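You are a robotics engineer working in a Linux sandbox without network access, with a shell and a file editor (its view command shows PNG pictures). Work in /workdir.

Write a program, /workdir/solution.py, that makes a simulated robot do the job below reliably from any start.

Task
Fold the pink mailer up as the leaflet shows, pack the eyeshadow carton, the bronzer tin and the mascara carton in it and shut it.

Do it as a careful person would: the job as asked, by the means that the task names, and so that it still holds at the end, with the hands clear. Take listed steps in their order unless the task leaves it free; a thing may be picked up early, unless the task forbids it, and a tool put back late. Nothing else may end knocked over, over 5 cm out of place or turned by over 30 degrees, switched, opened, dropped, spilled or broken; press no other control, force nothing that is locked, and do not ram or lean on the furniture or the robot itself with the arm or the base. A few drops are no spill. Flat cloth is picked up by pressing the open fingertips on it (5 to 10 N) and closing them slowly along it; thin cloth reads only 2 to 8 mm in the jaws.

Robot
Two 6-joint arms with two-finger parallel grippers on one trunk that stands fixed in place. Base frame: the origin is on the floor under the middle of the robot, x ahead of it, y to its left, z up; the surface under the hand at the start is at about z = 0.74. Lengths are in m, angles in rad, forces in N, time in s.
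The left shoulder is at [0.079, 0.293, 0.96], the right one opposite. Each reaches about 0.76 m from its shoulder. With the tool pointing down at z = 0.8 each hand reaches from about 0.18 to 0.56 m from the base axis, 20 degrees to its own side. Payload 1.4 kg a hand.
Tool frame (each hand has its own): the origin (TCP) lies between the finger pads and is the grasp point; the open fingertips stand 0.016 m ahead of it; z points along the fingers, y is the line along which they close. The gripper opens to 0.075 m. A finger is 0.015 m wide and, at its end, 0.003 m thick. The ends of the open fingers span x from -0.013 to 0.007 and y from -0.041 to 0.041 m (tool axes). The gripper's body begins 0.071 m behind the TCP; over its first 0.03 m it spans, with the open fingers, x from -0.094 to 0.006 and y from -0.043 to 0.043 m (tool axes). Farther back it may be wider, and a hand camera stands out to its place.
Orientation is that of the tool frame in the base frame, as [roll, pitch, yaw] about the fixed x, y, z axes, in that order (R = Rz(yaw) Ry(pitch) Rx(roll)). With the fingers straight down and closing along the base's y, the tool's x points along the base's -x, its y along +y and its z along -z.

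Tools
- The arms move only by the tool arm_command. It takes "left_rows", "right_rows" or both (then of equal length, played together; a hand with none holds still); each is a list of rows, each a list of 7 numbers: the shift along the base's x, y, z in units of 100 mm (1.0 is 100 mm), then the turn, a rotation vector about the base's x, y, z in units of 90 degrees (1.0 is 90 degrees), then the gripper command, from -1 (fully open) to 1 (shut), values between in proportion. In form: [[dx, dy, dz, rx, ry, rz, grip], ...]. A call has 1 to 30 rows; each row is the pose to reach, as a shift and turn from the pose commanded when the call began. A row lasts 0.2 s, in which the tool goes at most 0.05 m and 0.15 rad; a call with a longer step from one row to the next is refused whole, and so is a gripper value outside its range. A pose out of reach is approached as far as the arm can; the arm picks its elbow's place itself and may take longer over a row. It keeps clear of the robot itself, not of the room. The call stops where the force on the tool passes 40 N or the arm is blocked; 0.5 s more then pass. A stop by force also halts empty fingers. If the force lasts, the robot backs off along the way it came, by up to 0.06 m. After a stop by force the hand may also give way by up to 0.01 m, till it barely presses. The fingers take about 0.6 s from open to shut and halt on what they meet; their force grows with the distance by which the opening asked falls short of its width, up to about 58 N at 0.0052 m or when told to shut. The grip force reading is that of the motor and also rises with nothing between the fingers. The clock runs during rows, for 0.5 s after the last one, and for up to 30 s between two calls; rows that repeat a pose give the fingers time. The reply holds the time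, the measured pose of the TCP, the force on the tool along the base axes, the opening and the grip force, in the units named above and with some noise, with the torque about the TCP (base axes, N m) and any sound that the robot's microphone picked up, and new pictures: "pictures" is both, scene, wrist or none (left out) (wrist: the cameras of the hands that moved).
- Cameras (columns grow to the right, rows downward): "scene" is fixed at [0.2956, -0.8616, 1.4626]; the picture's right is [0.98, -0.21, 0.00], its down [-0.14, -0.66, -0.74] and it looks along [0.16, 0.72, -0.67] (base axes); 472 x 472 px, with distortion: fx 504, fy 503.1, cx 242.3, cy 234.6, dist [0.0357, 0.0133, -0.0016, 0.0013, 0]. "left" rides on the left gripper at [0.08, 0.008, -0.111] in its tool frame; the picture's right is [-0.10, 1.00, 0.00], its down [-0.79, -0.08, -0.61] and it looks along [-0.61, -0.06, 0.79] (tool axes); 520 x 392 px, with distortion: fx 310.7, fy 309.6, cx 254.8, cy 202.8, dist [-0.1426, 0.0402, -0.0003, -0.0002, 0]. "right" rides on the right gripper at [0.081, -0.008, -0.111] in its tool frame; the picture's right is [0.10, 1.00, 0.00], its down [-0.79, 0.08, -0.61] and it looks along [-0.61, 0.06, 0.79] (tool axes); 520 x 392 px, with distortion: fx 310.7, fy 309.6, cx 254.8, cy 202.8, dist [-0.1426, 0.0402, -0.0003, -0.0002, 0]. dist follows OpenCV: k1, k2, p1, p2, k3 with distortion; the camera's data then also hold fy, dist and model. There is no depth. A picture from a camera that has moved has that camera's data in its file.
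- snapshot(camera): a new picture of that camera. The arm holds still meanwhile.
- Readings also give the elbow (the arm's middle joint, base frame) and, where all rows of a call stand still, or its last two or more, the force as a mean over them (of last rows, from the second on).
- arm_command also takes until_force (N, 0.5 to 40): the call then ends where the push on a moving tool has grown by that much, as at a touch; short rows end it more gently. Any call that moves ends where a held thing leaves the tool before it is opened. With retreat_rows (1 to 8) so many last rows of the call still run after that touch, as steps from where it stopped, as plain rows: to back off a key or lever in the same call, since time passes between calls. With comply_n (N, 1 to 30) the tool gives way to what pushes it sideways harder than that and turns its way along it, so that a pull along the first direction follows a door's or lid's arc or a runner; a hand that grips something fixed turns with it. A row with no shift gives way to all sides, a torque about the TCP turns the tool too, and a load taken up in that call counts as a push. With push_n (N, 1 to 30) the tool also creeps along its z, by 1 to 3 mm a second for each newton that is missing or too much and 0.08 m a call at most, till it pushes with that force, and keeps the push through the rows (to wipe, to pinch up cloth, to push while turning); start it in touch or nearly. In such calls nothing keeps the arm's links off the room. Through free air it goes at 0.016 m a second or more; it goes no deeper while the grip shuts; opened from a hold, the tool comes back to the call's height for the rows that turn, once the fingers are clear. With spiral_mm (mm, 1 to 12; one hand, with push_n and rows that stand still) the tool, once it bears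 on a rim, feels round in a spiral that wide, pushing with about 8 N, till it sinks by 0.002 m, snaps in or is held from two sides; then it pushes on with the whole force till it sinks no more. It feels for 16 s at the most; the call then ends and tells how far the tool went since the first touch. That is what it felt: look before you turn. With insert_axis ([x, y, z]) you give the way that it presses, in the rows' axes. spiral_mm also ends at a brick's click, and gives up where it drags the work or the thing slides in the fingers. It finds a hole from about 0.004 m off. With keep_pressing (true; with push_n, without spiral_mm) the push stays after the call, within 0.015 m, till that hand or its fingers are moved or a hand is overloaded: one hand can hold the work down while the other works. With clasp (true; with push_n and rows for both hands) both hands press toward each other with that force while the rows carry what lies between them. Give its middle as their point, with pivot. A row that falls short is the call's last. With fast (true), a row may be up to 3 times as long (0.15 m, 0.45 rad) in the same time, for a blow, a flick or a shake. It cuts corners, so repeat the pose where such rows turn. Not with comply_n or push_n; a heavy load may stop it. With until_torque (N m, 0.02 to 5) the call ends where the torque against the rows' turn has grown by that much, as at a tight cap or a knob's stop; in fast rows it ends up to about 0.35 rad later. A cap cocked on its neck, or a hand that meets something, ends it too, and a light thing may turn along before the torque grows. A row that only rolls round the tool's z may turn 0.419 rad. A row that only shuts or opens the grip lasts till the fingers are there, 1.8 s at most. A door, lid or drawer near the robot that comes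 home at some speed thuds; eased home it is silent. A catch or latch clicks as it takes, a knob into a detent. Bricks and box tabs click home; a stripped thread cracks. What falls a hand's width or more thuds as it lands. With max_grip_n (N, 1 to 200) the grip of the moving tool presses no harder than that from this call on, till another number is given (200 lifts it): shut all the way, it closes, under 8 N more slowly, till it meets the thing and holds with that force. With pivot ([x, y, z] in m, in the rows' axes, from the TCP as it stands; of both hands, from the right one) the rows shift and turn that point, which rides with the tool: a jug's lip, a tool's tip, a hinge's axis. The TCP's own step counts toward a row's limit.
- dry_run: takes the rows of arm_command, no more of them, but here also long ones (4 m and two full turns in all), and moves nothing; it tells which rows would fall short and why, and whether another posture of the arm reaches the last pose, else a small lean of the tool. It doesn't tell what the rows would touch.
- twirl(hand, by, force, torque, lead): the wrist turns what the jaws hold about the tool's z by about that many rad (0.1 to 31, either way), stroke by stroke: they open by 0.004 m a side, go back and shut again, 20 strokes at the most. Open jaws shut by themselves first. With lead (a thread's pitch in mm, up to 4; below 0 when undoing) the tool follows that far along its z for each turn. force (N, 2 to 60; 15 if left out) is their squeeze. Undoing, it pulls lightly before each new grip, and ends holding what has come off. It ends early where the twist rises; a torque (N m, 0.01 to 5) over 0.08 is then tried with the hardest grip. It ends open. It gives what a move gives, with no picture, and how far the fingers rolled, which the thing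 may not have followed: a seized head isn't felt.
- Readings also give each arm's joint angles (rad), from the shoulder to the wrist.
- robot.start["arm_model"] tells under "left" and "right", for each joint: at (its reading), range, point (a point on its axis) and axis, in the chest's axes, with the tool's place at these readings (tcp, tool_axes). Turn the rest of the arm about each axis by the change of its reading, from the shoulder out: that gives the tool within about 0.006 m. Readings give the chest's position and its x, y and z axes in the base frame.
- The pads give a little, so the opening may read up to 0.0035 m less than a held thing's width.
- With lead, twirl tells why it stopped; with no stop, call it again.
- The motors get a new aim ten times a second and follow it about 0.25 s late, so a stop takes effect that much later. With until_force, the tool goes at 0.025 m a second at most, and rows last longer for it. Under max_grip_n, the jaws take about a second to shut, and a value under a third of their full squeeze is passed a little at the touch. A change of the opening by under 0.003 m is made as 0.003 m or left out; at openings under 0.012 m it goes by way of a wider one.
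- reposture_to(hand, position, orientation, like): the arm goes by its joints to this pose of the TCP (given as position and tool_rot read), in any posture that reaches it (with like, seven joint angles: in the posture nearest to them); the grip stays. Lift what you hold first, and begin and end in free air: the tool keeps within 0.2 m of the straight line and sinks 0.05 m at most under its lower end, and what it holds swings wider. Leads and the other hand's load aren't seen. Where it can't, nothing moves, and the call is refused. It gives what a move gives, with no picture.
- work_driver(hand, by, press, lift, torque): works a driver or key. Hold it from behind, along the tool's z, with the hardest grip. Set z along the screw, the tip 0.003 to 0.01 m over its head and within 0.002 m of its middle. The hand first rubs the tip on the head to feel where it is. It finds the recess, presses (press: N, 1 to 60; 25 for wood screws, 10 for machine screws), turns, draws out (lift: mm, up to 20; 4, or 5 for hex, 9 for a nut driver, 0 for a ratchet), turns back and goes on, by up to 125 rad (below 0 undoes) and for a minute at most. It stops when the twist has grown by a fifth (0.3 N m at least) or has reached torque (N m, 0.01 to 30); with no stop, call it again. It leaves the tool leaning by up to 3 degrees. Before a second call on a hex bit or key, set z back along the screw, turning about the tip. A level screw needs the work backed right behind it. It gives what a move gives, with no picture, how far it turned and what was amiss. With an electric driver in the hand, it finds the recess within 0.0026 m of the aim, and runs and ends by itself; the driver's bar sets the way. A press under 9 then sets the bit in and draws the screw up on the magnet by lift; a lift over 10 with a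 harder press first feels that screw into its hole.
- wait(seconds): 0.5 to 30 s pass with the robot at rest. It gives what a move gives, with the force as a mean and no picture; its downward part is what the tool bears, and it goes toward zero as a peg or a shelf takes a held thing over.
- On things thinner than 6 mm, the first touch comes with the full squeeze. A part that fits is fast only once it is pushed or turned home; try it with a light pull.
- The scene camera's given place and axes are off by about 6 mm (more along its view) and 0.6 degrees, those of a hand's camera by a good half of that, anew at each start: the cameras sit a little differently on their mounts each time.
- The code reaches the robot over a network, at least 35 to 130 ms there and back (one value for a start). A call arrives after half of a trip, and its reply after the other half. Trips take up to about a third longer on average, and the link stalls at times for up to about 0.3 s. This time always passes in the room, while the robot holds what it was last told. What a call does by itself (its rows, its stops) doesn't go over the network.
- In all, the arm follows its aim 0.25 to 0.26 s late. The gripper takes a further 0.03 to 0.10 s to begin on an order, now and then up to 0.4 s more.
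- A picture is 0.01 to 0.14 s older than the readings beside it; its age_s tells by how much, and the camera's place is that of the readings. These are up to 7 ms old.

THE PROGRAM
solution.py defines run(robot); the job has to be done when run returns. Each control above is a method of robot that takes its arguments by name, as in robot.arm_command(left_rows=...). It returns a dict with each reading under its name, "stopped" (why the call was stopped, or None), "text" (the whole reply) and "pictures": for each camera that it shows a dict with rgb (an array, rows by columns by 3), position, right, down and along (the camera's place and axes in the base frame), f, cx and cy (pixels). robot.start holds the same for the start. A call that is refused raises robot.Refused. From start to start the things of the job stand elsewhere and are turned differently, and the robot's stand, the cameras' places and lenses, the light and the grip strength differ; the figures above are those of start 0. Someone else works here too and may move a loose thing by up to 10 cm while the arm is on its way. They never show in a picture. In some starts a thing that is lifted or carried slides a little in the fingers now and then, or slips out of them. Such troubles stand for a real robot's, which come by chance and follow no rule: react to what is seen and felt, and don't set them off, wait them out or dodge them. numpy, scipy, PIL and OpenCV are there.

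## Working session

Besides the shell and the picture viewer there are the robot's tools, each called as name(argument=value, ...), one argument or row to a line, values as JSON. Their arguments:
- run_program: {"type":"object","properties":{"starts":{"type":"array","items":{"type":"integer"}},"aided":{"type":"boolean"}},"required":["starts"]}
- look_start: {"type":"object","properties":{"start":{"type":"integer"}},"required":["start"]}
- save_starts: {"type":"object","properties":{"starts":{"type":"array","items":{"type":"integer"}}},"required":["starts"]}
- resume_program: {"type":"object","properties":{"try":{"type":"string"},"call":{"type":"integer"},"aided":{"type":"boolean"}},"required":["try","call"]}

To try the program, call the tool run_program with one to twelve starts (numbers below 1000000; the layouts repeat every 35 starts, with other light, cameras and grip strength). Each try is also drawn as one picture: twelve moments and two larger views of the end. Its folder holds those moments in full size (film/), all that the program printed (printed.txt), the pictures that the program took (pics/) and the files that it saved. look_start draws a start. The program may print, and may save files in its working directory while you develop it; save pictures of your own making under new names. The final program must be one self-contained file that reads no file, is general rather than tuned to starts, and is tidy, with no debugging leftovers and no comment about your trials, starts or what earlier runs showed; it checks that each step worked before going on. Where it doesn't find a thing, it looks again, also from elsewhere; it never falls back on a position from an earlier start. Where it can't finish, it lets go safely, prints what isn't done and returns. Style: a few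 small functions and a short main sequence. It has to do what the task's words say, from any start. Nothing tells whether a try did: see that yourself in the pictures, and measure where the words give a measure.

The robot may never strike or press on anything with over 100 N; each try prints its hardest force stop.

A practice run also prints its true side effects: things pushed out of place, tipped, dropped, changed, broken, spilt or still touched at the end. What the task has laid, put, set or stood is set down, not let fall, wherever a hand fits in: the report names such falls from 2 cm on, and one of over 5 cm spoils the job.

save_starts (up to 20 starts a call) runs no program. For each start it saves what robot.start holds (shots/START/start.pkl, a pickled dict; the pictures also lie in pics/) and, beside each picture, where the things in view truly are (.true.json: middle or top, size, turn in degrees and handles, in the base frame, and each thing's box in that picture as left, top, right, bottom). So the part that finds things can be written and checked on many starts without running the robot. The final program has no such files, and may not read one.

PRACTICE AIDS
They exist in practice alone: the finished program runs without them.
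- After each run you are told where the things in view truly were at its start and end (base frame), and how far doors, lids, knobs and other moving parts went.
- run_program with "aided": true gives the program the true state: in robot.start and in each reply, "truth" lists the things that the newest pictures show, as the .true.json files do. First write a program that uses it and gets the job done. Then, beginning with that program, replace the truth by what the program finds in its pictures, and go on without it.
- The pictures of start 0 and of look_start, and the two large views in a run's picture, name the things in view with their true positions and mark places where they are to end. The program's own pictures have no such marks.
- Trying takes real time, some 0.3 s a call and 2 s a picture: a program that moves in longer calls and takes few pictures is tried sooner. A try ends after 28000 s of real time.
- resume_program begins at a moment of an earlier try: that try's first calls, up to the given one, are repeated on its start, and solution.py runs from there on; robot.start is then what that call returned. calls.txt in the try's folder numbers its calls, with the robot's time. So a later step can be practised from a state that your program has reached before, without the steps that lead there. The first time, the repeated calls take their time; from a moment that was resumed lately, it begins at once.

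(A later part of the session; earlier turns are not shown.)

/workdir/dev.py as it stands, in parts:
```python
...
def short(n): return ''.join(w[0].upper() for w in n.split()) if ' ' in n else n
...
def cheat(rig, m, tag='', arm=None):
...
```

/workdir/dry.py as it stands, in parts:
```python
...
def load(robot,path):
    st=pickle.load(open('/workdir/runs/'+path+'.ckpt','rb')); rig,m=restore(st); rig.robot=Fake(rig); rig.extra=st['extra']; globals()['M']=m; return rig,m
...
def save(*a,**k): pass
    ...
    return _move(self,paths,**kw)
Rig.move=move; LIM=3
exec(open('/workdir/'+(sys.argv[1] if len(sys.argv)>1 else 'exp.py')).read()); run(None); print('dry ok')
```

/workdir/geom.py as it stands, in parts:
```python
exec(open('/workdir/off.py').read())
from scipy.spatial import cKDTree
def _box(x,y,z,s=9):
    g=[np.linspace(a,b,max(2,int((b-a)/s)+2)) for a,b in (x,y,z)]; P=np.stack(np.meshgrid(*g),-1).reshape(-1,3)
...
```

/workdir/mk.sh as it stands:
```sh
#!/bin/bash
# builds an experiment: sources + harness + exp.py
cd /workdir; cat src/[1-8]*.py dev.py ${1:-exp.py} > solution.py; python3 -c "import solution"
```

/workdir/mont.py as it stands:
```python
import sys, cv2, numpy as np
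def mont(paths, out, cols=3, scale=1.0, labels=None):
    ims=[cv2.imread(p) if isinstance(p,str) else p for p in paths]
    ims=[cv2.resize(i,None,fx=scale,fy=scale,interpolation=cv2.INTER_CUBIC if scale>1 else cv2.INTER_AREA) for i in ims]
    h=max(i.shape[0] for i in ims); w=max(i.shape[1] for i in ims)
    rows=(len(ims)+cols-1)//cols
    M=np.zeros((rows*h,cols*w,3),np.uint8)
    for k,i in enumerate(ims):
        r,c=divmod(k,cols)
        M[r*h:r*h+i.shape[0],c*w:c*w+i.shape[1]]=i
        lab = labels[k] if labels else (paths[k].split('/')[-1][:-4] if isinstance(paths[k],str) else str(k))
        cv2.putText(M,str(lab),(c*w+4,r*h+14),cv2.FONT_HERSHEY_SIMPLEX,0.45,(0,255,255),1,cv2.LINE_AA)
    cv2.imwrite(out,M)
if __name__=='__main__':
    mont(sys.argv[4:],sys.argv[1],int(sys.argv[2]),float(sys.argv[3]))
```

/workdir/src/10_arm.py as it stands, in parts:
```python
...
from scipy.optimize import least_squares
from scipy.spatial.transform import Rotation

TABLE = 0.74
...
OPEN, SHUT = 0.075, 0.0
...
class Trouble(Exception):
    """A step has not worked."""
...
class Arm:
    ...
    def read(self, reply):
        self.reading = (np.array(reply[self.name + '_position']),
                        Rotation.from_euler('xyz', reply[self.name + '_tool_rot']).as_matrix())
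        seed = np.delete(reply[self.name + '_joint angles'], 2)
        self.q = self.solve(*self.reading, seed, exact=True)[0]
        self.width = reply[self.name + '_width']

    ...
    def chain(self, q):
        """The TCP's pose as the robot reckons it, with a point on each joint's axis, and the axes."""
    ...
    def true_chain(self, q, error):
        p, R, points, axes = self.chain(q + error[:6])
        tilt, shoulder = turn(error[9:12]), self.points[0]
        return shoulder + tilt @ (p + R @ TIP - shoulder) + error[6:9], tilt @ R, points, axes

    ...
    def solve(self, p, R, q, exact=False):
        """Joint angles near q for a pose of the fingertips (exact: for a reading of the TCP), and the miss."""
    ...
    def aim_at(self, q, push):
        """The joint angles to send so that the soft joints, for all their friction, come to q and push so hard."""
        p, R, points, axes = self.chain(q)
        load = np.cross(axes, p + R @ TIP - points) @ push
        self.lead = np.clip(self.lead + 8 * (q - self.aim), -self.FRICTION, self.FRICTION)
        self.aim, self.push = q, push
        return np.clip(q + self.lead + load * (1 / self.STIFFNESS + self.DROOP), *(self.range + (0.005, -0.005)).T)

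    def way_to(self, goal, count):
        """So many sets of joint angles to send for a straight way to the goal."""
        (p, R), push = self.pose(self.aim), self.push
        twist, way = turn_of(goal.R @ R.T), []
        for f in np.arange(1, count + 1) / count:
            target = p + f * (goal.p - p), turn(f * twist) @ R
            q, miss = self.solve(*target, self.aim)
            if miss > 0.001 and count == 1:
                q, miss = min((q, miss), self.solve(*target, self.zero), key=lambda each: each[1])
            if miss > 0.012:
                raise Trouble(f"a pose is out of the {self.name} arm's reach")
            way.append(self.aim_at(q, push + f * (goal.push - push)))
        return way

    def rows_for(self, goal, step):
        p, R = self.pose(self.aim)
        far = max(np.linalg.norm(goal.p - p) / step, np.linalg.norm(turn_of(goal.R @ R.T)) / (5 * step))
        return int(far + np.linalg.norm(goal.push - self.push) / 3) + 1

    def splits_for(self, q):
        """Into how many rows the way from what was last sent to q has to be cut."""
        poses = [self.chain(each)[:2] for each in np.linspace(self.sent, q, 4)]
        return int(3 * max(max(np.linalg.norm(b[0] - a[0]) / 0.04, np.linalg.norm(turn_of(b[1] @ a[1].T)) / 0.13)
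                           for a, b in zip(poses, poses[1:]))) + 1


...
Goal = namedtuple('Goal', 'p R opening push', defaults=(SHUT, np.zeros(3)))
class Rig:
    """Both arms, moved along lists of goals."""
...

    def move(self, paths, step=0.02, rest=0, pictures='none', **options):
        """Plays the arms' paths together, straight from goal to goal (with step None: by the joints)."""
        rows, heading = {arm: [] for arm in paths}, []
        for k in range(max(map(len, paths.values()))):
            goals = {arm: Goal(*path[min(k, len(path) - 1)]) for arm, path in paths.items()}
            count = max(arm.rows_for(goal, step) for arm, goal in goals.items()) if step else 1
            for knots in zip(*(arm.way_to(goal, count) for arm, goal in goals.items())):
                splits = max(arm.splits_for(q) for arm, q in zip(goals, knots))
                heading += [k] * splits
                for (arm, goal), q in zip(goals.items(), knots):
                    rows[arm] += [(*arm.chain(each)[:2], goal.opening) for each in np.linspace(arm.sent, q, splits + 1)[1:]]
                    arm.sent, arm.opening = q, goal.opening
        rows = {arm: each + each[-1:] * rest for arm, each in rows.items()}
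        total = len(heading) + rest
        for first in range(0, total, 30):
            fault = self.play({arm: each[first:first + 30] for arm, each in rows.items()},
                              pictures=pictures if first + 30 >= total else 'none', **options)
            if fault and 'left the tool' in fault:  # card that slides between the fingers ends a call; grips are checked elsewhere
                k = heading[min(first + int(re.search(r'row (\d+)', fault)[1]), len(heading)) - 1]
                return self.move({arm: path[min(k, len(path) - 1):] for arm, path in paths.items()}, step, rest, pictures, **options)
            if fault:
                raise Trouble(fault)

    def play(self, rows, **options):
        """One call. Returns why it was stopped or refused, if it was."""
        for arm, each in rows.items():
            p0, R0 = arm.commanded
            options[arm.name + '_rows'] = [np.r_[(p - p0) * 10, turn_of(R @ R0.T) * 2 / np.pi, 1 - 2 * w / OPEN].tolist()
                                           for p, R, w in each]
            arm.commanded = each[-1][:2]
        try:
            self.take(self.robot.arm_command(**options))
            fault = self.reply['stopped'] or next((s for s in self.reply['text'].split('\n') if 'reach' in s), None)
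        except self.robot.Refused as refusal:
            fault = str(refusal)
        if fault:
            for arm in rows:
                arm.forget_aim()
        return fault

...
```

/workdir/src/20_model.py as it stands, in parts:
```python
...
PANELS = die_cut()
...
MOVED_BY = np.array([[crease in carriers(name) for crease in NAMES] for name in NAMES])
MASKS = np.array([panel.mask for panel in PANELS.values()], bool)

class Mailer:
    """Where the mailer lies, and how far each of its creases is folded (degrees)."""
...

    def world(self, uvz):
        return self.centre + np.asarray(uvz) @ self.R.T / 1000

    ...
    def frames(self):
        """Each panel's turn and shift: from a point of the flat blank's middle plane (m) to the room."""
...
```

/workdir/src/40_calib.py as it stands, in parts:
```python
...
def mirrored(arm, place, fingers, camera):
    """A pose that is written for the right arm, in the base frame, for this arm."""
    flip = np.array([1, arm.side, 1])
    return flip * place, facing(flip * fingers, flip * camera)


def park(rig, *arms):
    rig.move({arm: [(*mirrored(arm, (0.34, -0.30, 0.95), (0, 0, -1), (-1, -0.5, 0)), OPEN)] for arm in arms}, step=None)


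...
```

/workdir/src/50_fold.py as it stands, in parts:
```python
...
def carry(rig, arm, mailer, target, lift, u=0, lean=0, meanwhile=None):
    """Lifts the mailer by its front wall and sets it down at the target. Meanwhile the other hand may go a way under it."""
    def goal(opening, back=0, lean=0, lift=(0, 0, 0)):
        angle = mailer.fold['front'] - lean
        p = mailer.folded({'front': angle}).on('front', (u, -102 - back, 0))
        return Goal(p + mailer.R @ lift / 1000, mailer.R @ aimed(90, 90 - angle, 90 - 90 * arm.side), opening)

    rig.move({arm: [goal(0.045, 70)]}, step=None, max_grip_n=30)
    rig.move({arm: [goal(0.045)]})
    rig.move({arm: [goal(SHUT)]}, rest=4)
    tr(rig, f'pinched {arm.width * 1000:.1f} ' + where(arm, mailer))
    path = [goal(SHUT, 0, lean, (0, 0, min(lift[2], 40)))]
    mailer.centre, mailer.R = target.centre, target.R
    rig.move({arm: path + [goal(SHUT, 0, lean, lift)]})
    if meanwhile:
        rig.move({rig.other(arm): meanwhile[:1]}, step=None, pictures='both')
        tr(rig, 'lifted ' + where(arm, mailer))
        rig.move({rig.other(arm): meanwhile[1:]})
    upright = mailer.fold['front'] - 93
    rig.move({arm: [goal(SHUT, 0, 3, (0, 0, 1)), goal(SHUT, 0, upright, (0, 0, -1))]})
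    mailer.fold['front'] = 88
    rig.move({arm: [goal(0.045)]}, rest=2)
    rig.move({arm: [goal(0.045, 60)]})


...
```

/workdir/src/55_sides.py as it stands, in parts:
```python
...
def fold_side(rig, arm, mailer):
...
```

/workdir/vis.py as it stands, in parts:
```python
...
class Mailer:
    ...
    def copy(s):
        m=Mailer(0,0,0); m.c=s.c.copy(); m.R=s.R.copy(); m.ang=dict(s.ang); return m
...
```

View /tmp/a.png

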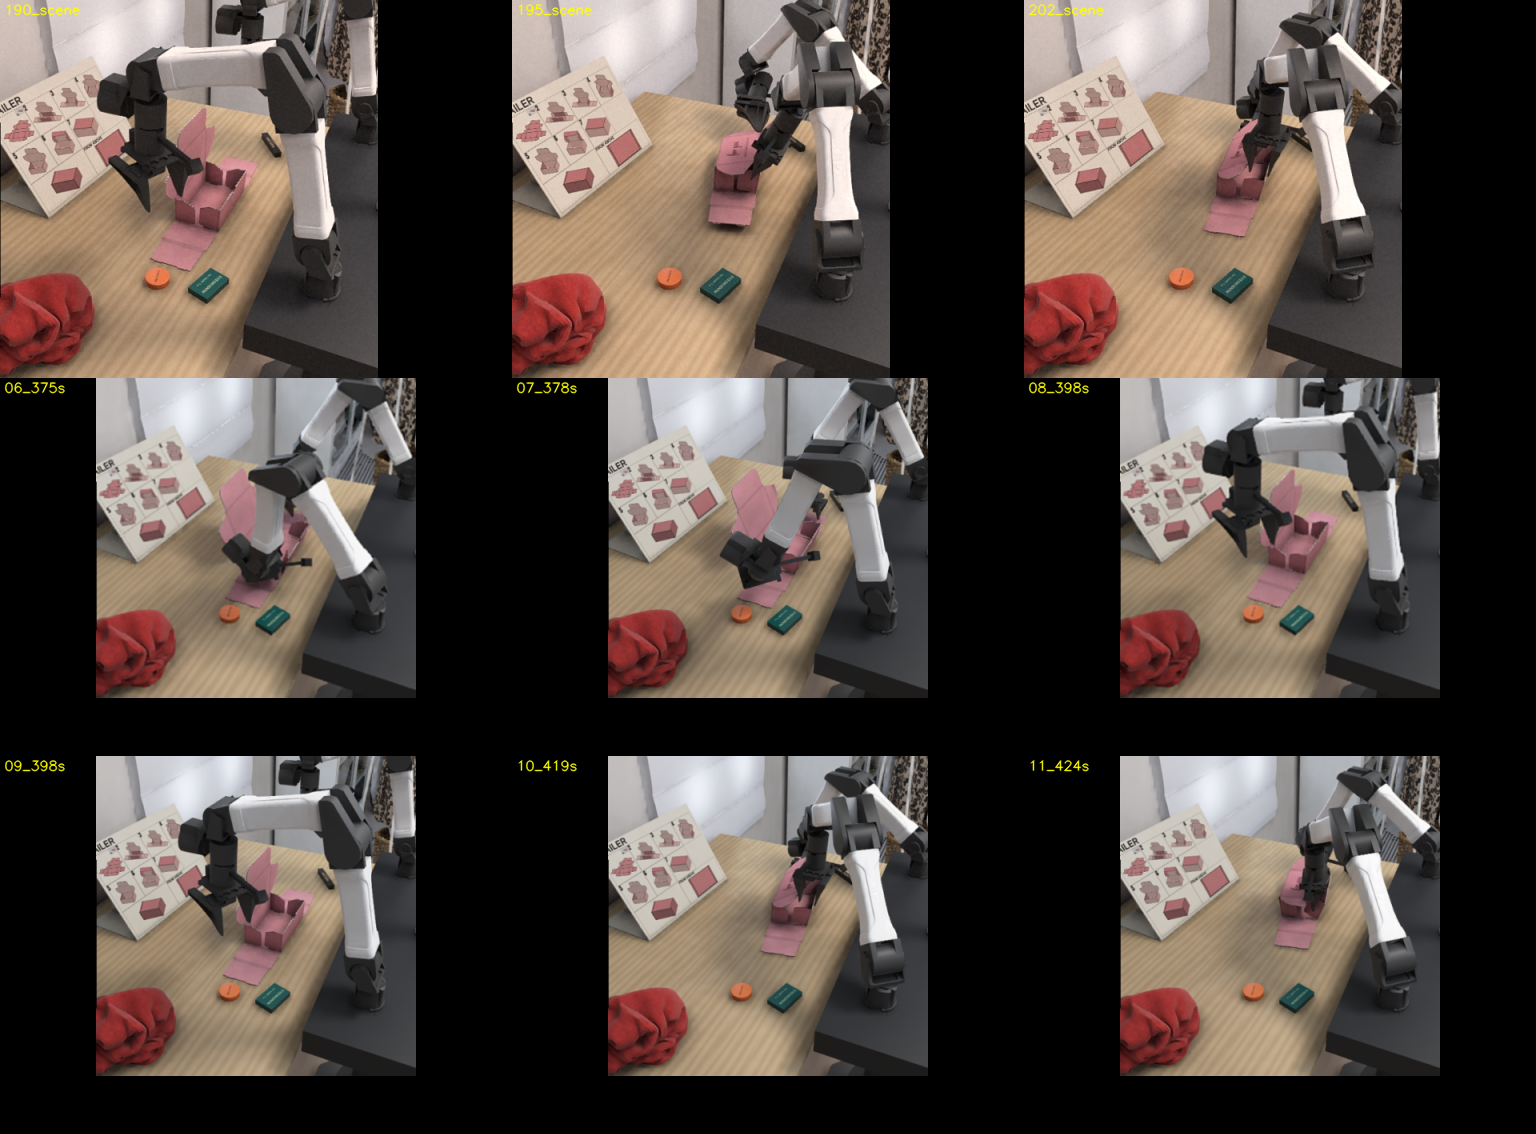

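```bash
cd /workdir
python3 - <<'E'
p='src/10_arm.py'; s=open(p).read()
s=s.replace('''            if miss > 0.001 and count == 1:
                q, miss = min((q, miss), self.solve(*target, self.zero), key=lambda each: each[1])
''','')
old=s[s.index("    def move(self, paths"):s.index("    def play(self, rows")]
new='''    def move(self, paths, step=0.02, **options):
        """Plays the arms' paths together, straight from goal to goal."""
        knots, heading = [], []
        for k in range(max(map(len, paths.values()))):
            goals = {arm: Goal(*path[min(k, len(path) - 1)]) for arm, path in paths.items()}
            count = max(arm.rows_for(goal, step) for arm, goal in goals.items())
            for each in zip(*(arm.way_to(goal, count) for arm, goal in goals.items())):
                knots.append({arm: (q, goal.opening) for (arm, goal), q in zip(goals.items(), each)})
                heading.append(k)
        got_to = self.follow(knots, **options)
        if got_to is not None:
            self.move({arm: path[min(heading[got_to], len(path) - 1):] for arm, path in paths.items()}, step, **options)

    def follow(self, knots, rest=0, pictures='none', **options):
        """Sends the arms through these joint angles and openings. Returns the knot at which card slid out of the fingers."""
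        rows, heading = {arm: [] for arm in knots[0]}, []
        for k, knot in enumerate(knots):
            splits = max(arm.splits_for(q) for arm, (q, _) in knot.items())
            heading += [k] * splits
            for arm, (q, opening) in knot.items():
                rows[arm] += [(*arm.chain(each)[:2], opening) for each in np.linspace(arm.sent, q, splits + 1)[1:]]
                arm.sent, arm.opening = q, opening
        heading += heading[-1:] * rest
        for first in range(0, len(heading), 30):
            fault = self.play({arm: (each + each[-1:] * rest)[first:first + 30] for arm, each in rows.items()},
                              pictures=pictures if first + 30 >= len(heading) else 'none', **options)
            if fault and 'left the tool' in fault:
                return heading[min(first + int(re.search(r'row (\\d+)', fault)[1]), len(heading)) - 1]
            if fault:
                raise Trouble(fault)

'''
s=s.replace(old,new)
open(p,'w').write(s)
E
cat > src/35_travel.py <<'E'


# ------------------------------------------------------------------------------ ways through free air

# balls that cover a finger and the rest of the hand: x, y, z from the fingertips and the radius, in mm
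FINGER = np.array([(0, 1, -4, 6), (-5, 3, -17, 11), (-13, 5, -33, 17), (-10, 8, -56, 18), (-35, 8, -58, 19),
                   (-14, 10, -80, 22), (-42, 10, -80, 22), (-70, 10, -82, 22)]) / 1000
PALM = np.array([(x, y, -102, 26) for x in (-14, -45, -76) for y in (-26, 26)]
                + [(-45, 0, -140, 36), (-45, 0, -185, 36), (35, 0, -135, 22), (82, 0, -132, 36)]) / 1000
PLATFORM = (0.14, 0.915)  # the front and the top of what the arms stand on


def balls(arm, q, opening):
    """The middles and radii of balls that cover the hand and the forearm."""
    p, R, joints, _ = arm.true_chain(q, arm.error)
    finger = FINGER + (0, opening / 2, 0, 0)
    hand = np.vstack([finger, finger * (1, -1, 1, 1), PALM])
    links = np.vstack([np.linspace(joints[2], joints[3], 7), joints[4]])
    return np.vstack([p + hand[:, :3] @ R.T, links]), np.r_[hand[:, 3], np.full(len(links), 0.04)]


def room_for(rig, arm, mailer):
    """A function that tells how far each of the arm's balls is from the nearest thing, at given joint angles."""
    other = rig.other(arm)
    there, sizes = balls(other, other.aim, other.opening)
    card = cKDTree(mailer.surface())

    def room(q):
        at, radii = balls(arm, q, arm.opening)
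        x, y, z = at.T
        gaps = [card.query(at)[0], (np.linalg.norm(at[:, None] - there, axis=2) - sizes).min(1) - 0.005,
                np.hypot(np.maximum(x - PLATFORM[0], 0), np.maximum(z - PLATFORM[1], 0)) - 0.005,
                z - TABLE - 0.02 - 0.1 * np.clip((np.abs(y) - 0.4) / 0.1, 0, 1), np.maximum(0.7 - x, z - 1.1)]
        return np.min(gaps, axis=0) - radii

    return room


def free_way(arm, end, room, margin=0.025):
    """Joint angles to pass on the way to `end`, so that the arm stays well off everything."""
    start, random = arm.aim, np.random.default_rng(0)
    at_start, at_end = room(start), room(end)

    def cost(via):
        knots = [start, *via, end]
        way = np.vstack([np.linspace(a, b, 2 + int(np.abs((b - a) * (2, 2, 2, 1, 1, 0.6)).max() / 0.14)) for a, b in zip(knots, knots[1:])])
        gone = np.r_[0, np.cumsum(np.linalg.norm(np.diff(way, axis=0), axis=1))][:, None]
        needed = np.minimum(np.minimum(at_start + 0.02 * gone, at_end + 0.02 * (gone[-1] - gone)) - 0.002, margin)
        lack = np.maximum(needed - [room(q) for q in way], 0)
        return lack.max() + lack.max(1).mean(), gone[-1, 0]

    via = np.linspace(start, end, 4)[1:3]
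    lack, length = cost(via)
    for attempt in range(600):
        if lack < 0.002 + attempt * 2e-5:
            return [*via, end]
        nudge = random.normal(size=(random.integers(1, 3), 6)) * random.choice([0.08, 0.2, 0.45]) * (random.random(6) < 0.6)
        trial = np.clip(via + nudge, arm.range[:, 0] + 0.05, arm.range[:, 1] - 0.05)
        new = cost(trial)
        if new[0] + 0.002 * new[1] < lack + 0.002 * length:
            via, (lack, length) = trial, new
    raise Trouble(f'the {arm.name} arm finds no free way')


def travel(rig, arm, mailer, goal, **options):
    """Takes the hand to the goal by the arm's joints, round the mailer and the other arm."""
    goal = Goal(*goal)
    seeds = [arm.aim] + [np.r_[0.5 * arm.side, 0.6, 1.4, 0.8, 1.57, roll] for roll in (0, -1.5, 1.5)]
    end, miss = min((arm.solve(goal.p, goal.R, seed) for seed in seeds),
                    key=lambda found: found[1] + 1e-4 * np.abs(found[0] - arm.aim).sum())
    if miss > 0.012:
        raise Trouble(f"a pose is out of the {arm.name} arm's reach")
    arm.opening = goal.opening
    way = free_way(arm, end, room_for(rig, arm, mailer))
    while rig.follow([{arm: (arm.aim_at(q, goal.push), goal.opening)} for q in way], **options) is not None:
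        way = free_way(arm, end, room_for(rig, arm, mailer))
E
python3 - <<'E'
import re,glob
p='/workdir/src/10_arm.py'; s=open(p).read()
s=s.replace("from scipy.spatial.transform","from scipy.spatial import cKDTree\nfrom scipy.spatial.transform"); open(p,'w').write(s)
p='/workdir/src/20_model.py'; s=open(p).read()
s=s.replace('''MASKS = np''','''SURFACE = np.array([(k, 4 * u - 260, 4 * v - 140, 0) for k, panel in enumerate(PANELS.values())
                    for v, u in np.argwhere(panel.mask[::4, ::4])])
MASKS = np''')
s+='''
    def surface(self):
        """Points all over the card."""
        R, t = (each[SURFACE[:, 0]] for each in self.frames())
        return t + np.einsum('nij,nj->ni', R, SURFACE[:, 1:]) / 1000
'''
open(p,'w').write(s)
for p in glob.glob('/workdir/src/[45]*.py'):
    s=open(p).read()
    s=re.sub(r"rig\.move\(\{(\w+): \[(.*)\]\}, step=None(, .*)?\)\n", lambda m: f"travel(rig, {m[1]}, mailer, {m[2]}{m[3] or ''})\n", s)
    s=s.replace("rig.move({rig.other(arm): meanwhile[:1]}, step=None, pictures='both')","travel(rig, rig.other(arm), mailer.lifted(lift[2]), meanwhile[0])")
    open(p,'w').write(s)
E
grep -n "step=None" src/*.py; sed -n 30,200p src/40_calib.py; cat src/30_vision.py; sed -n 85,100p src/20_model.py
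```

```text
src/40_calib.py:21:    rig.move({arm: [(*mirrored(arm, (0.34, -0.30, 0.95), (0, 0, -1), (-1, -0.5, 0)), OPEN)] for arm in arms}, step=None)
def sighting(arm, view, mailer):
    """The camera's pose as the flat blank shows it, or None where the blank's outline isn't found."""
    (edges,), spread = fit(mailer, [view], camera=(0.015, 0.06), reaches=(40, 30, 20, 12, 8, 5, 3, 3, 3))
    if agreeing(edges).sum() < max(50, 0.45 * len(edges['panel'])):
        return None
    spread = spread[-6:, -6:] + np.diag(np.repeat([0.0005, 0.002], 3) ** 2)
    tips = [find_fingertip(view, guess) for guess in fingertip_pixels(arm, view, arm.error)]
    return dict(arm=arm, view=view, place=mailer.local(view.pivot), axes=mailer.R.T @ view.R,
                weight=np.linalg.cholesky(np.linalg.inv(spread)).T, tips=tips)


def learn_errors(rig, mailer, sightings):
    """Finds the arms' errors and the blank's pose that best explain the sightings. Returns each one's misfit."""
    def unpack(x):
        return Mailer(x[0], x[1], np.degrees(x[2])), dict(zip(rig.arms, x[3:].reshape(2, -1)))

    def misfits(x):
        blank, errors = unpack(x)
        for s in sightings:
            C, R = s['arm'].camera(s['view'].joints, errors[s['arm']])
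            yield s['weight'] @ np.r_[blank.world(s['place']) - (C - 0.08 * R[:, 2]), turn_of(blank.R @ s['axes'] @ R.T)]

    def residuals(x):
        errors = unpack(x)[1]
        fingers = [(fingertip_pixels(arm, view, errors[arm])[k] - pixel) / 0.5 for arm, view, k, pixel in tips]
        return np.concatenate([*misfits(x), *fingers, *(error / Arm.ERROR_SIZE for error in errors.values())])

    tips = []
    for arm in rig.arms:
        for k in range(2):
            seen = [s for s in sightings if s['arm'] is arm and s['tips'][k] is not None]
            if seen:
                tips.append((arm, seen[0]['view'], k, np.median([s['tips'][k] for s in seen], 0)))
    x = np.r_[mailer.centre[:2], np.radians(mailer.yaw), rig.left.error, rig.right.error]
    x = least_squares(residuals, x, loss='soft_l1', f_scale=2, x_scale=0.01, ftol=1e-4, max_nfev=30).x
    blank, errors = unpack(x)
    mailer.centre, mailer.R = blank.centre, blank.R
    rig.left.error, rig.right.error = errors.values()
    return np.array([np.linalg.norm(m) for m in misfits(x)])


def calibrate(rig):
    """Finds the blank, and learns from views of it how each arm's readings err."""
    views = [View(picture) for picture in rig.reply['pictures'].values()]
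    park(rig, *rig.arms)
    mailer = find_blank(views + 2 * [View(rig.robot.snapshot(camera='scene')['pictures']['scene'])])
    if mailer is None:
        raise Trouble('the flat mailer is not in sight')
    sightings = []
    for arm in rig.arms:
        for k, pose in enumerate(SURVEY):
            travel(rig, arm, mailer, (*mirrored(arm, *map(np.array, pose)), OPEN), rest=1, pictures='wrist')
            found = sighting(arm, rig.view(arm), mailer)
            sightings += [found] if found else []
            if found and k < 4:
                learn_errors(rig, mailer, sightings)
        park(rig, arm)
    misfit = learn_errors(rig, mailer, sightings)
    rig.sightings = sightings
    print('misfit', len(misfit), misfit.round(1))
    return mailer


# ------------------------------------------------------------------------------ seeing

class View:
    """A picture with its camera's place C and axes R."""

    def __init__(self, picture):
        self.rgb, self.C = picture['rgb'], np.array(picture['position'], float)
        self.R = turn(turn_of(np.array([picture['right'], picture['down'], picture['along']]).T))
        self.pivot = self.C
        self.f = np.array([picture['f'], picture.get('fy', picture['f'])])
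        self.middle = np.array([picture['cx'], picture['cy']], float)
        self.dist = np.array(picture.get('dist', np.zeros(5)), float)
        image = cv2.GaussianBlur(self.rgb.astype(np.float32), (0, 0), 0.7) + 4
        self.light = image.mean(2)
        self.pink = np.log(image) @ np.float32([0.45, -1, 0.55])
        self.dark = 62

    def project(self, points):
        X = (np.atleast_2d(points) - self.C) @ self.R
        xy = X[:, :2] / np.maximum(X[:, 2:], 1e-3)
        x, y = xy.T
        r2 = np.minimum(x * x + y * y, 1.8)
        k1, k2, p1, p2, k3 = self.dist
        bent = xy * (1 + k1 * r2 + k2 * r2 ** 2 + k3 * r2 ** 3)[:, None]
        bent += np.c_[2 * p1 * x * y + p2 * (r2 + 2 * x * x), p1 * (r2 + 2 * y * y) + 2 * p2 * x * y]
        return np.where(((r2 == 1.8) | (X[:, 2] < 0.02))[:, None], -1e4, bent * self.f + self.middle)

    def on_plane(self, pixels, z):
        K = np.array([[self.f[0], 0, self.middle[0]], [0, self.f[1], self.middle[1]], [0, 0, 1]])
        xy = cv2.undistortPointsIter(np.asarray(pixels, float).reshape(-1, 1, 2), K, self.dist, None, None, (3, 30, 1e-9))[:, 0]
        rays = np.c_[xy, np.ones(len(xy))] @ self.R.T
        return self.C + rays * (z - self.C[2]) / rays[:, 2:]

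    def shows(self, pixels, margin=2):
        return ((pixels > margin) & (pixels < np.array(self.light.shape[::-1]) - 1 - margin)).all(-1)


def sample(image, pixels):
    x, y = np.moveaxis(pixels.astype(np.float32), -1, 0)
    return cv2.remap(image, x, y, cv2.INTER_LINEAR, borderMode=cv2.BORDER_REPLICATE)


def first_card(frames, eye, points):
    """How far along the ray from the eye through each point (which is at 1) the first card lies."""
    R, t = frames
    start = np.einsum('kji,kj->ki', R, eye - t)[:, None] * 1000
    way = np.einsum('kji,nj->kni', R, points - eye) * 1000
    far = -start[..., 2] / np.where(np.abs(way[..., 2]) < 1e-9, 1e-9, way[..., 2])
    u, v = np.moveaxis(np.clip(np.round(start[..., :2] + far[..., None] * way[..., :2] + (260, 140)), 0, (519, 459)).astype(int), -1, 0)
    return np.where(MASKS[np.arange(len(R))[:, None], v, u] & (far > 0), far, np.inf).min(0)


def edges_in(view, mailer):
    """The mailer's edges that the view should show: panel, point, pixel, way outward, kind, and if card lies behind."""
    frames = R, t = mailer.frames()
    panel, kind = EDGES[:, 0].astype(int), EDGES[:, 5]
    point = np.einsum('nij,nj->ni', R[panel, :, :2], EDGES[:, 1:3] / 1000) + t[panel]
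    out, normal = np.einsum('nij,nj->ni', R[panel, :, :2], EDGES[:, 3:5]), R[panel, :, 2]
    distance = np.linalg.norm(view.C - point, axis=1)[:, None]
    eye, along = (view.C - point) / distance, np.cross(normal, out)
    aside = np.cross(along, eye)
    aside *= (np.sign((aside * out).sum(1)) / np.linalg.norm(aside, axis=1))[:, None]
    into_parent = np.array([-R[NAMES.index(p.parent or 'floor')] @ p.out for p in PANELS.values()])[panel]
    face = (eye * normal).sum(1)
    seen = np.where(kind == CREASE, (into_parent * aside).sum(1) < -0.05, np.abs(face) > 0.12)
    point = point + np.where((kind == CREASE)[:, None], aside, normal * np.sign(face)[:, None]) * CARD / 2000
    pixel = view.project(point)
    outward = (view.project(point + along * 1e-3) - pixel)[:, ::-1] * (1, -1)
    sense = np.sign((outward * (view.project(point + aside * 1e-3) - pixel)).sum(1))
    outward *= (sense / (np.linalg.norm(outward, axis=1) + 1e-9))[:, None]
    gap, near = np.maximum(1.5 * distance / view.f[0], 0.0018), 0.006 / distance[:, 0]
    inside, beyond = first_card(frames, view.C, point - aside * gap), first_card(frames, view.C, point + 2 * aside * gap)
    seen &= view.shows(pixel, 5) & (inside > 1 - near) & (beyond > np.where(kind == SLOT, 1 - near, 1 + near))
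    edges = dict(panel=panel, point=point, pixel=pixel, outward=outward, kind=kind, card=np.isfinite(beyond) & (kind != SLOT))
    return {key: value[seen] for key, value in edges.items()}


def match_edges(view, mailer, reach):
    """Adds to each edge point how many pixels farther out the picture has it, and how surely."""
    edges = edges_in(view, mailer)
    if not len(edges['panel']):
        return dict(edges, offset=np.zeros(0), weight=np.zeros(0))
    steps = np.arange(-reach - 4, reach + 4.01, 0.5)
    pixels = edges['pixel'][:, None] + steps[:, None] * edges['outward'][:, None]
    pink, light = sample(view.pink, pixels), sample(view.light, pixels)
    strength = np.maximum(pink[:, 6:-10] - pink[:, 10:-6], 0) / 0.12
    shading = np.abs(np.log(light[:, 6:-10] / light[:, 10:-6])) / 0.25
    strength = np.maximum(strength, shading * edges['card'][:, None])
    hand = (light[:, 16:] < view.dark) & (edges['kind'] != SLOT)[:, None]
    strength *= (pink[:, 4:-12] > 0.1) & (pink[:, 4:-12] < 0.5) & ~hand & view.shows(pixels[:, 8:-8])
    steps, i = steps[8:-8], np.arange(len(strength))
    best = np.clip((np.minimum(strength, 2) * (1 - 0.4 * np.abs(steps) / reach)).argmax(1), 1, len(steps) - 2)
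    for _ in range(3):
        best = np.clip(best + np.sign(strength[i, best + 1] - strength[i, best - 1]).astype(int)
                       * (np.maximum(strength[i, best + 1], strength[i, best - 1]) > strength[i, best]), 1, len(steps) - 2)
    a, b, c = strength[i, best - 1], strength[i, best], strength[i, best + 1]
    offset = steps[best] + 0.5 * np.clip(0.5 * (a - c) / np.minimum(a - 2 * b + c, -1e-6), -1, 1)
    return dict(edges, offset=offset, weight=np.clip((b - 0.3) / 0.4, 0, 1) * (a > 0) * (c > 0))


def edge_slopes(view, mailer, edges):
    """How the edge points move outward in the picture with the mailer's pose and folds, and with the camera's pose."""
    point, (R, t) = edges['point'], mailer.frames()
    grad = np.stack([((view.project(point + e * 1e-4) - edges['pixel']) * edges['outward']).sum(1) / 1e-4 for e in np.eye(3)], 1)
    axes = np.einsum('kij,kj->ki', R, [p.axis for p in PANELS.values()])
    hinges = np.einsum('kij,kj->ki', R, [p.hinge / 1000 for p in PANELS.values()]) + t
    folds = (np.cross(point[:, None] - hinges, grad[:, None]) * axes).sum(2) * MOVED_BY[edges['panel']]
    return np.c_[grad, np.cross(point - mailer.centre, grad), folds], -np.c_[grad, np.cross(point - view.pivot, grad)]


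def fit(mailer, views, slide=(1e-6, 1e-6), folds=None, camera=(0.001, 0.004), reaches=(16, 10, 6, 4, 3, 3)):
    """Moves the mailer, its folds and the cameras, each about as far as given, till the edges lie on the pictures'.

    Returns the matched edges and the covariance of what was moved."""
    n = 6 + len(NAMES)
    size = np.r_[slide[0], slide[0], 1e-6, 1e-6, 1e-6, slide[1], [np.radians((folds or {}).get(name, 1e-4)) for name in NAMES],
                 np.tile(np.repeat(camera, 3), len(views))]
    gone = np.zeros(len(size))
    for reach in reaches:
        matches, blocks = [match_edges(view, mailer, reach) for view in views], []
        for i, (view, edges) in enumerate(zip(views, matches)):
            blocks.append(np.zeros((len(edges['panel']), len(size))))
            blocks[i][:, :n], blocks[i][:, n + 6 * i:n + 6 * i + 6] = edge_slopes(view, mailer, edges)
        J = np.vstack(blocks) * size
        offset, weight = (np.concatenate([edges[key] for edges in matches]) for key in ('offset', 'weight'))
        step = np.zeros(len(size))
        for share in (1, 0.6, 0.35, 0.25):
            width = max(reach * share, 0.8)
            w = weight / (1 + ((offset - J @ step) / width) ** 2) ** 2 / max(1.5, width) ** 2
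            H = J.T @ (J * w[:, None]) + np.eye(len(size))
            step = np.linalg.solve(H, J.T @ (w * offset) - gone)
        gone += step
        step *= size
        mailer.centre, mailer.R = mailer.centre + step[:3], turn(step[3:6]) @ mailer.R
        for name, change in zip(NAMES, np.degrees(step[6:n])):
            mailer.fold[name] += change
        for view, change in zip(views, step[n:].reshape(-1, 6)):
            spin = turn(change[3:])
            view.C, view.R = view.pivot + spin @ (view.C - view.pivot) + change[:3], spin @ view.R
            view.pivot = view.pivot + change[:3]
    return matches, np.linalg.inv(H) * np.outer(size, size)


def agreeing(edges):
    return (edges['weight'] > 0.3) & (np.abs(edges['offset']) < 1.5)


def from_above(view, image, z=TABLE):
    """The image laid on a level plane, on the grid of GRID; zero where the view doesn't reach."""
    pixels = view.project(np.c_[GRID.reshape(-1, 2), np.full(GRID.size // 2, z)]).reshape(GRID.shape)
    return sample(image.astype(np.float32), pixels) * view.shows(pixels)


CELL = 0.004
GRID = np.stack(np.meshgrid(np.arange(-0.1, 0.95, CELL), np.arange(-0.7, 0.7, CELL)), -1)


def find_blank(views):
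    """The flat blank's pose, to a centimetre or two, or None."""
    pink = sum(from_above(view, (view.pink > 0.12) & (view.pink < 0.45) & (view.light > view.dark)) for view in views)
    half, best = 85, (0, None)
    for yaw in range(-180, 180, 3):
        shape = np.zeros((2 * half + 1, 2 * half + 1), np.float32)
        for panel in PANELS.values():
            cv2.fillPoly(shape, [np.round(panel.outline @ yawed(yaw)[:2, :2].T / 1000 / CELL + half).astype(np.int32)], 1)
        score = cv2.matchTemplate(pink, shape, cv2.TM_CCORR) / shape.sum()
        row, column = np.unravel_index(score.argmax(), score.shape)
        if score.max() > best[0]:
            best = (score.max(), Mailer(*GRID[row + half, column + half], yaw))
    return best[1] if best[0] > 0.4 else None


def find_fingertip(view, guess):
    """The pixel of an open finger's end, which stands dark against what lies behind it, or None."""
    x0, y0 = int(guess[0]) - 30, int(guess[1]) - 30
    window = view.light[y0:y0 + 60, x0:x0 + 60]
    low, high = np.percentile(window, [4, 60])
    count, labels, stats, _ = cv2.connectedComponentsWithStats((window < (low + high) / 2).astype(np.uint8))
    if count < 2 or high < 1.6 * low:
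        return None
    finger = 1 + stats[1:, 4].argmax()
    top = stats[finger, 1]
    if not 4 <= top <= 50:
        return None
    left = max(int(np.mean(np.nonzero(labels[top] == finger))) - 10, 0)
    end = window[top - 3:top + 8, left:left + 21]
    behind = np.median(end[:2])
    cover = np.clip((behind - end) / max(behind - np.percentile(end, 5), 1), 0, 1)
    cover[cover < 0.15] = 0
    width, rows = cover.sum(1), np.arange(len(end))
    y = np.interp(3, np.maximum.accumulate(width), rows)
    x = np.interp(y + 1, rows, cover @ np.arange(end.shape[1]) / np.maximum(width, 1e-6))
    return np.array([x0 + left + x, y0 + top - 3 + y])
                    for v, u in np.argwhere(panel.mask[::4, ::4])])
MASKS = np.array([panel.mask for panel in PANELS.values()], bool)


class Mailer:
    """Where the mailer lies, and how far each of its creases is folded (degrees)."""

    def __init__(self, x, y, yaw):
        self.centre, self.R = np.array([x, y, TABLE]), yawed(yaw)
        self.fold = dict.fromkeys(NAMES, 0.0)

    @property
    def yaw(self):
        return np.degrees(np.arctan2(self.R[1, 0], self.R[0, 0]))

    def folded(self, angles):
```

```bash
cd /workdir && python3 - <<'E'
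p='src/40_calib.py'; s=open(p).read()
s=s.replace('''def park(rig, *arms):
    rig.move({arm: [(*mirrored(arm, (0.34, -0.30, 0.95), (0, 0, -1), (-1, -0.5, 0)), OPEN)] for arm in arms}, step=None)''','''def park(rig, mailer, *arms):
    for arm in arms or rig.arms:
        travel(rig, arm, mailer, (*mirrored(arm, (0.32, -0.30, 0.95), (0, 0, -1), (-1, -0.5, 0)), OPEN))''')
s=s.replace("park(rig, *rig.arms)","park(rig, Mailer(0.4, 0, -90))").replace("park(rig, arm)","park(rig, mailer, arm)")
open(p,'w').write(s)
p='src/20_model.py'; s=open(p).read()
s=s.replace('''    def world(self''','''    def shifted(self, uvz):
        other = copy.deepcopy(self)
        other.centre = self.world(uvz)
        return other

    def world(self''')
open(p,'w').write(s)
p='src/50_fold.py'; s=open(p).read()
s=s.replace("mailer.lifted(lift[2])","mailer.shifted(lift)"); open(p,'w').write(s)
p='dry.py'; s=open(p).read()
s=s.replace("Rig.move=move;","""_fw=free_way
def free_way(arm,end,room,**k):
    import inspect; t=time.time(); w=_fw(arm,end,room,**k); fr=inspect.stack()[2]; t=time.time()-t
    if t>.5 or room(end).min()<0: print(f'travel {fr.function}:{fr.lineno} {t:.1f}s end room {room(end).min()*1000:.0f} ball {room(end).argmin()}')
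    return w
Rig.move=move;"""); open(p,'w').write(s)
E
cat > exp.py <<'E'
def run(robot):
    rig, m = load(robot, '043_start19/ears')
    L, R = rig.arms
    print(m.centre,m.yaw,{short(k):round(v) for k,v in m.fold.items() if abs(v)>2})
    fold_side(rig,R,m)
    park(rig,m); cheat(rig,m); save(rig,m,'sideR')
E
./mk.sh && python3 dry.py; head -12 off.py | cut -c1-200
```

```text
[ 0.3795 -0.0035  0.74  ] -91.0 {'front': 86, 'back': 87, 'RFE': 95, 'RBE': 93, 'LFE': 95, 'LBE': 92}
carry:78 l:front=-0
carry:86 r:RIW=1
carry:88 l:front=0 r:RIW=1
carry:90 r:RIW=1
carry:91 r:RIW=1
take_hold:61 r:RIW=1
fold_side:91 r:RIW=-1
fold_side:94 r:RIW=-1
fold_side:96 r:RIW=-1
fold_side:96 r:RIW=-1
fold_side:96 r:RIW=-1
fold_side:96 r:RIW=-1 hands=0
fold_side:96 r:RIW=-1
fold_side:99 r:ROW=-1
fold_side:99 r:ROW=-1
fold_side:99 r:ROW=-1
fold_side:99 r:ROW=-1
fold_side:101 r:RIW=-0
dry ok
import glob
for _f in sorted(glob.glob('/workdir/src/[1-8]*.py'))+['/workdir/dev.py']: exec(compile(open(_f).read(),_f,'exec'))
from mont import mont
from geo import truth
def start(i): return pickle.load(open(f'/workdir/shots/{i}/start.pkl','rb'))
def draw(m,view,sc=2,reach=3):
    im=cv2.resize(view.rgb[...,::-1].copy(),None,fx=sc,fy=sc,interpolation=cv2.INTER_CUBIC); o=match_edges(view,m,reach)
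    for uv,g,c in zip(o['pixel'],agreeing(o),o['card']):
        cv2.circle(im,tuple(np.round(((uv+.5)*sc-.5)*16).astype(int)),int(8*sc),((0,255,0) if not c else (255,255,0)) if g else (0,0,255),-1,cv2.LINE_AA,4)
    return im
def loadview(path):
    e=pickle.load(open(path,'rb')); d=e['view']
```

resume_program(
  try="043_start19",
  call=150,
  aided=true,
)

```text
start 19: the program ran to its end; ended at 457 s after 31 calls; force stops 0; side effects: none; picture: runs/044_start19/film.png
truly, at the start (base frame, m): pink mailer middle [0.379, -0.035, 0.741], turned -87.0 degrees; eyeshadow carton middle [0.289, 0.272, 0.748], turned 73.0 degrees; pink mailer inside top [0.383, -0.035, 0.743], turned -87.0 degrees; bronzer tin middle [0.4, 0.297, 0.748], turned -75.0 degrees; mascara carton middle [0.331, -0.357, 0.749], turned -54.0 degrees; pink mailer right front ear middle [0.295, -0.16, 0.741], turned to -0.0 degrees (shut 90.0, open 0.0); pink mailer left front ear middle [0.283, 0.08, 0.741], turned to -0.0 degrees (shut 90.0, open 0.0); pink mailer left wall top middle [0.37, 0.137, 0.741], turned to 0.0 degrees (shut 90.0, open 0.0); pink mailer left outer wall middle [0.372, 0.099, 0.741], turned to -0.0 degrees (shut 90.0, open 0.0); pink mailer left inner wall middle [0.368, 0.176, 0.741], turned to 0.0 degrees (shut 90.0, open 0.0); pink mailer right outer wall middle [0.386, -0.169, 0.741], turned to -0.0 degrees (shut 90.0, open 0.0); pink mailer front wall middle [0.288, -0.04, 0.741], turned to 0.0 degrees (shut 90.0, open 0.0); pink mailer right wall top middle [0.388, -0.208, 0.741], turned to 0.0 degrees (shut 90.0, open 0.0); pink mailer right inner wall middle [0.39, -0.246, 0.741], turned to 0.0 degrees (shut 90.0, open 0.0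); pink mailer left back ear middle [0.464, 0.089, 0.741], turned to 0.0 degrees (shut 90.0, open 0.0); pink mailer right back ear middle [0.476, -0.15, 0.741], turned to 0.0 degrees (shut 90.0, open 0.0)
truly, at the end (base frame, m): pink mailer middle [0.39, 0.017, 0.741], turned -89.0 degrees; eyeshadow carton middle [0.289, 0.272, 0.748], turned 73.0 degrees; pink mailer inside top [0.394, 0.017, 0.743], turned -89.0 degrees; bronzer tin middle [0.4, 0.297, 0.748], turned -75.0 degrees; mascara carton middle [0.331, -0.357, 0.749], turned -54.0 degrees; pink mailer left lid wing middle [0.46, 0.131, 0.866], turned to 0.0 degrees (shut 90.0, open 0.0); pink mailer left inner wall middle [0.385, 0.228, 0.742], turned to 0.1 degrees (shut 90.0, open 0.0); pink mailer right wall top middle [0.393, -0.126, 0.8], turned to 45.7 degrees (shut 90.0, open 0.0); pink mailer left wall top middle [0.386, 0.189, 0.742], turned to -0.2 degrees (shut 90.0, open 0.0); pink mailer right inner wall middle [0.392, -0.093, 0.816], turned to 61.7 degrees (shut 90.0, open 0.0); pink mailer right lid wing middle [0.464, -0.095, 0.866], turned to 0.0 degrees (shut 90.0, open 0.0); pink mailer left front ear middle [0.354, 0.109, 0.777], turned to 95.0 degrees (shut 90.0, open 0.0); pink mailer left outer wall middle [0.387, 0.151, 0.742], turned to 0.1 degrees (shut 90.0, open 0.0); pink mailer left back ear middle [0.424, 0.111, 0.779], turned to 91.7 degrees (shut 90.0, open 0.0); pink mailer right outer wall middle [0.392, -0.104, 0.769], turned to 51.3 degrees (shut 90.0, open 0.0); pink mailer right front ear middle [0.358, -0.079, 0.777], turned to 89.4 degrees (shut 90.0, open 0.0)
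truly, parts that move: pink mailer right front ear turns from 90 (shut) to 0 (open) degrees: -0 at the start, -0 to 100.7 on the way, 89.4 at the end; pink mailer left front ear turns from 90 (shut) to 0 (open) degrees: -0 at the start, -8.7 to 160.1 on the way, 95 at the end; pink mailer left wall top turns from 90 (shut) to 0 (open) degrees: 0 at the start, -0.2 to 0 on the way, -0.2 at the end; pink mailer left outer wall turns from 90 (shut) to 0 (open) degrees: -0 at the start, -0 to 0.2 on the way, 0.1 at the end; pink mailer left inner wall turns from 90 (shut) to 0 (open) degrees: 0 at the start, 0 to 0.2 on the way, 0.1 at the end; pink mailer right outer wall turns from 90 (shut) to 0 (open) degrees: -0 at the start, -0 to 90.9 on the way, 51.3 at the end; pink mailer front wall turns from 90 (shut) to 0 (open) degrees: 0 at the start, 0 to 92.4 on the way, 85.6 at the end; pink mailer right wall top turns from 90 (shut) to 0 (open) degrees: 0 at the start, -0.1 to 81.6 on the way, 45.7 at the end
[ 0.3795 -0.0035  0.74  ] -91.0 {'front': 86, 'back': 87, 'RFE': 95, 'RBE': 93, 'LFE': 95, 'LBE': 92}
pinched 2.4 l[ 24. -60.  43.] e[-1. -0. -4.] @392,-3,0,-91,0 BW=90 FW=86 LBE=92 LFE=95 RBE=93 RFE=95
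lifted l[ 24. -78.  77.] e[-3. -3. -5.] @385,1,23,-90,14 BW=84 FW=56
== propped @389,15,1,-89,0 BW=81 FW=86 RIW=2 ROW=3 RWT=2
up r[104.  -1.  87.] e[ 1. -1. -0.] @390,17,0,-89,0 ROW=86
[ckpt up call 165 t=428]
(60, 105, 103, 44) w74.4 r[86.  1. 75.] e[5. 1. 0.] RFE=100 RIW=13 ROW=91 RWT=35
(48, 83, 102, 48) w65.7 r[76.  3. 68.] e[1. 3. 3.] RWT=66
(49, 58, 102, 44) w53.7 r[72.  4. 58.] e[-3.  4.  7.] RBE=95 RFE=96 RIW=27 RWT=78
(62, 37, 102, 37) w39.6 r[77.  6. 44.] e[-5.  6.  7.] RIW=54 RWT=82
(79, 26, 101, 26) w22.8 r[86.  6. 31.] e[-4.  6.  5.] RBE=92 RFE=93 RIW=82
G8 w18.3 r[88.  6. 30.] e[-6.  6.  6.][] RFE=91 RIW=88
G15 w17.4 r[88.  6. 30.] e[-6.  6.  6.][] RBE=91 RIW=90 RWT=79
G30 w8.7 r[92.  6. 31.] e[-2.  6.  7.][] RFE=90 RIW=111 RWT=69
G55 w8.7 r[92.  6. 30.] e[-3.  5.  6.][] 
opened RIW=97 ROW=89
==  RBE=88 RIW=62 ROW=51 RWT=46
[ckpt sideR call 181 t=457]
```

```bash
cd /workdir/runs/044_start19/pics; ls | grep png | tail -16 | tr '\n' ' '; python3 /workdir/mont.py /tmp/a.png 2 1.3 $(ls *right.png | tail -6 | sed -n '1p;3p;5p;6p'); python3 - <<'E'
import cv2
im=cv2.imread('/workdir/start0/pics/000_scene.png'); print(im.shape)
E
ls /workdir/*.png /workdir/tmp | head -30
```

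```text
203_left.png 204_scene.png 207_left.png 207_right.png 207_scene.png 209_right.png 210_right.png 211_right.png 212_right.png 213_right.png 214_right.png 215_right.png 216_right.png 217_right.png 218_right.png 224_scene.png (472, 472, 3)
/workdir/tmp:
a.png
a.txt
b.png
b.txt
cal.pkl
m.png
o1.py
t.py
view001.pkl
view002.pkl
view003.pkl
x.pyls: cannot access '/workdir/*.png': No such file or directory
```

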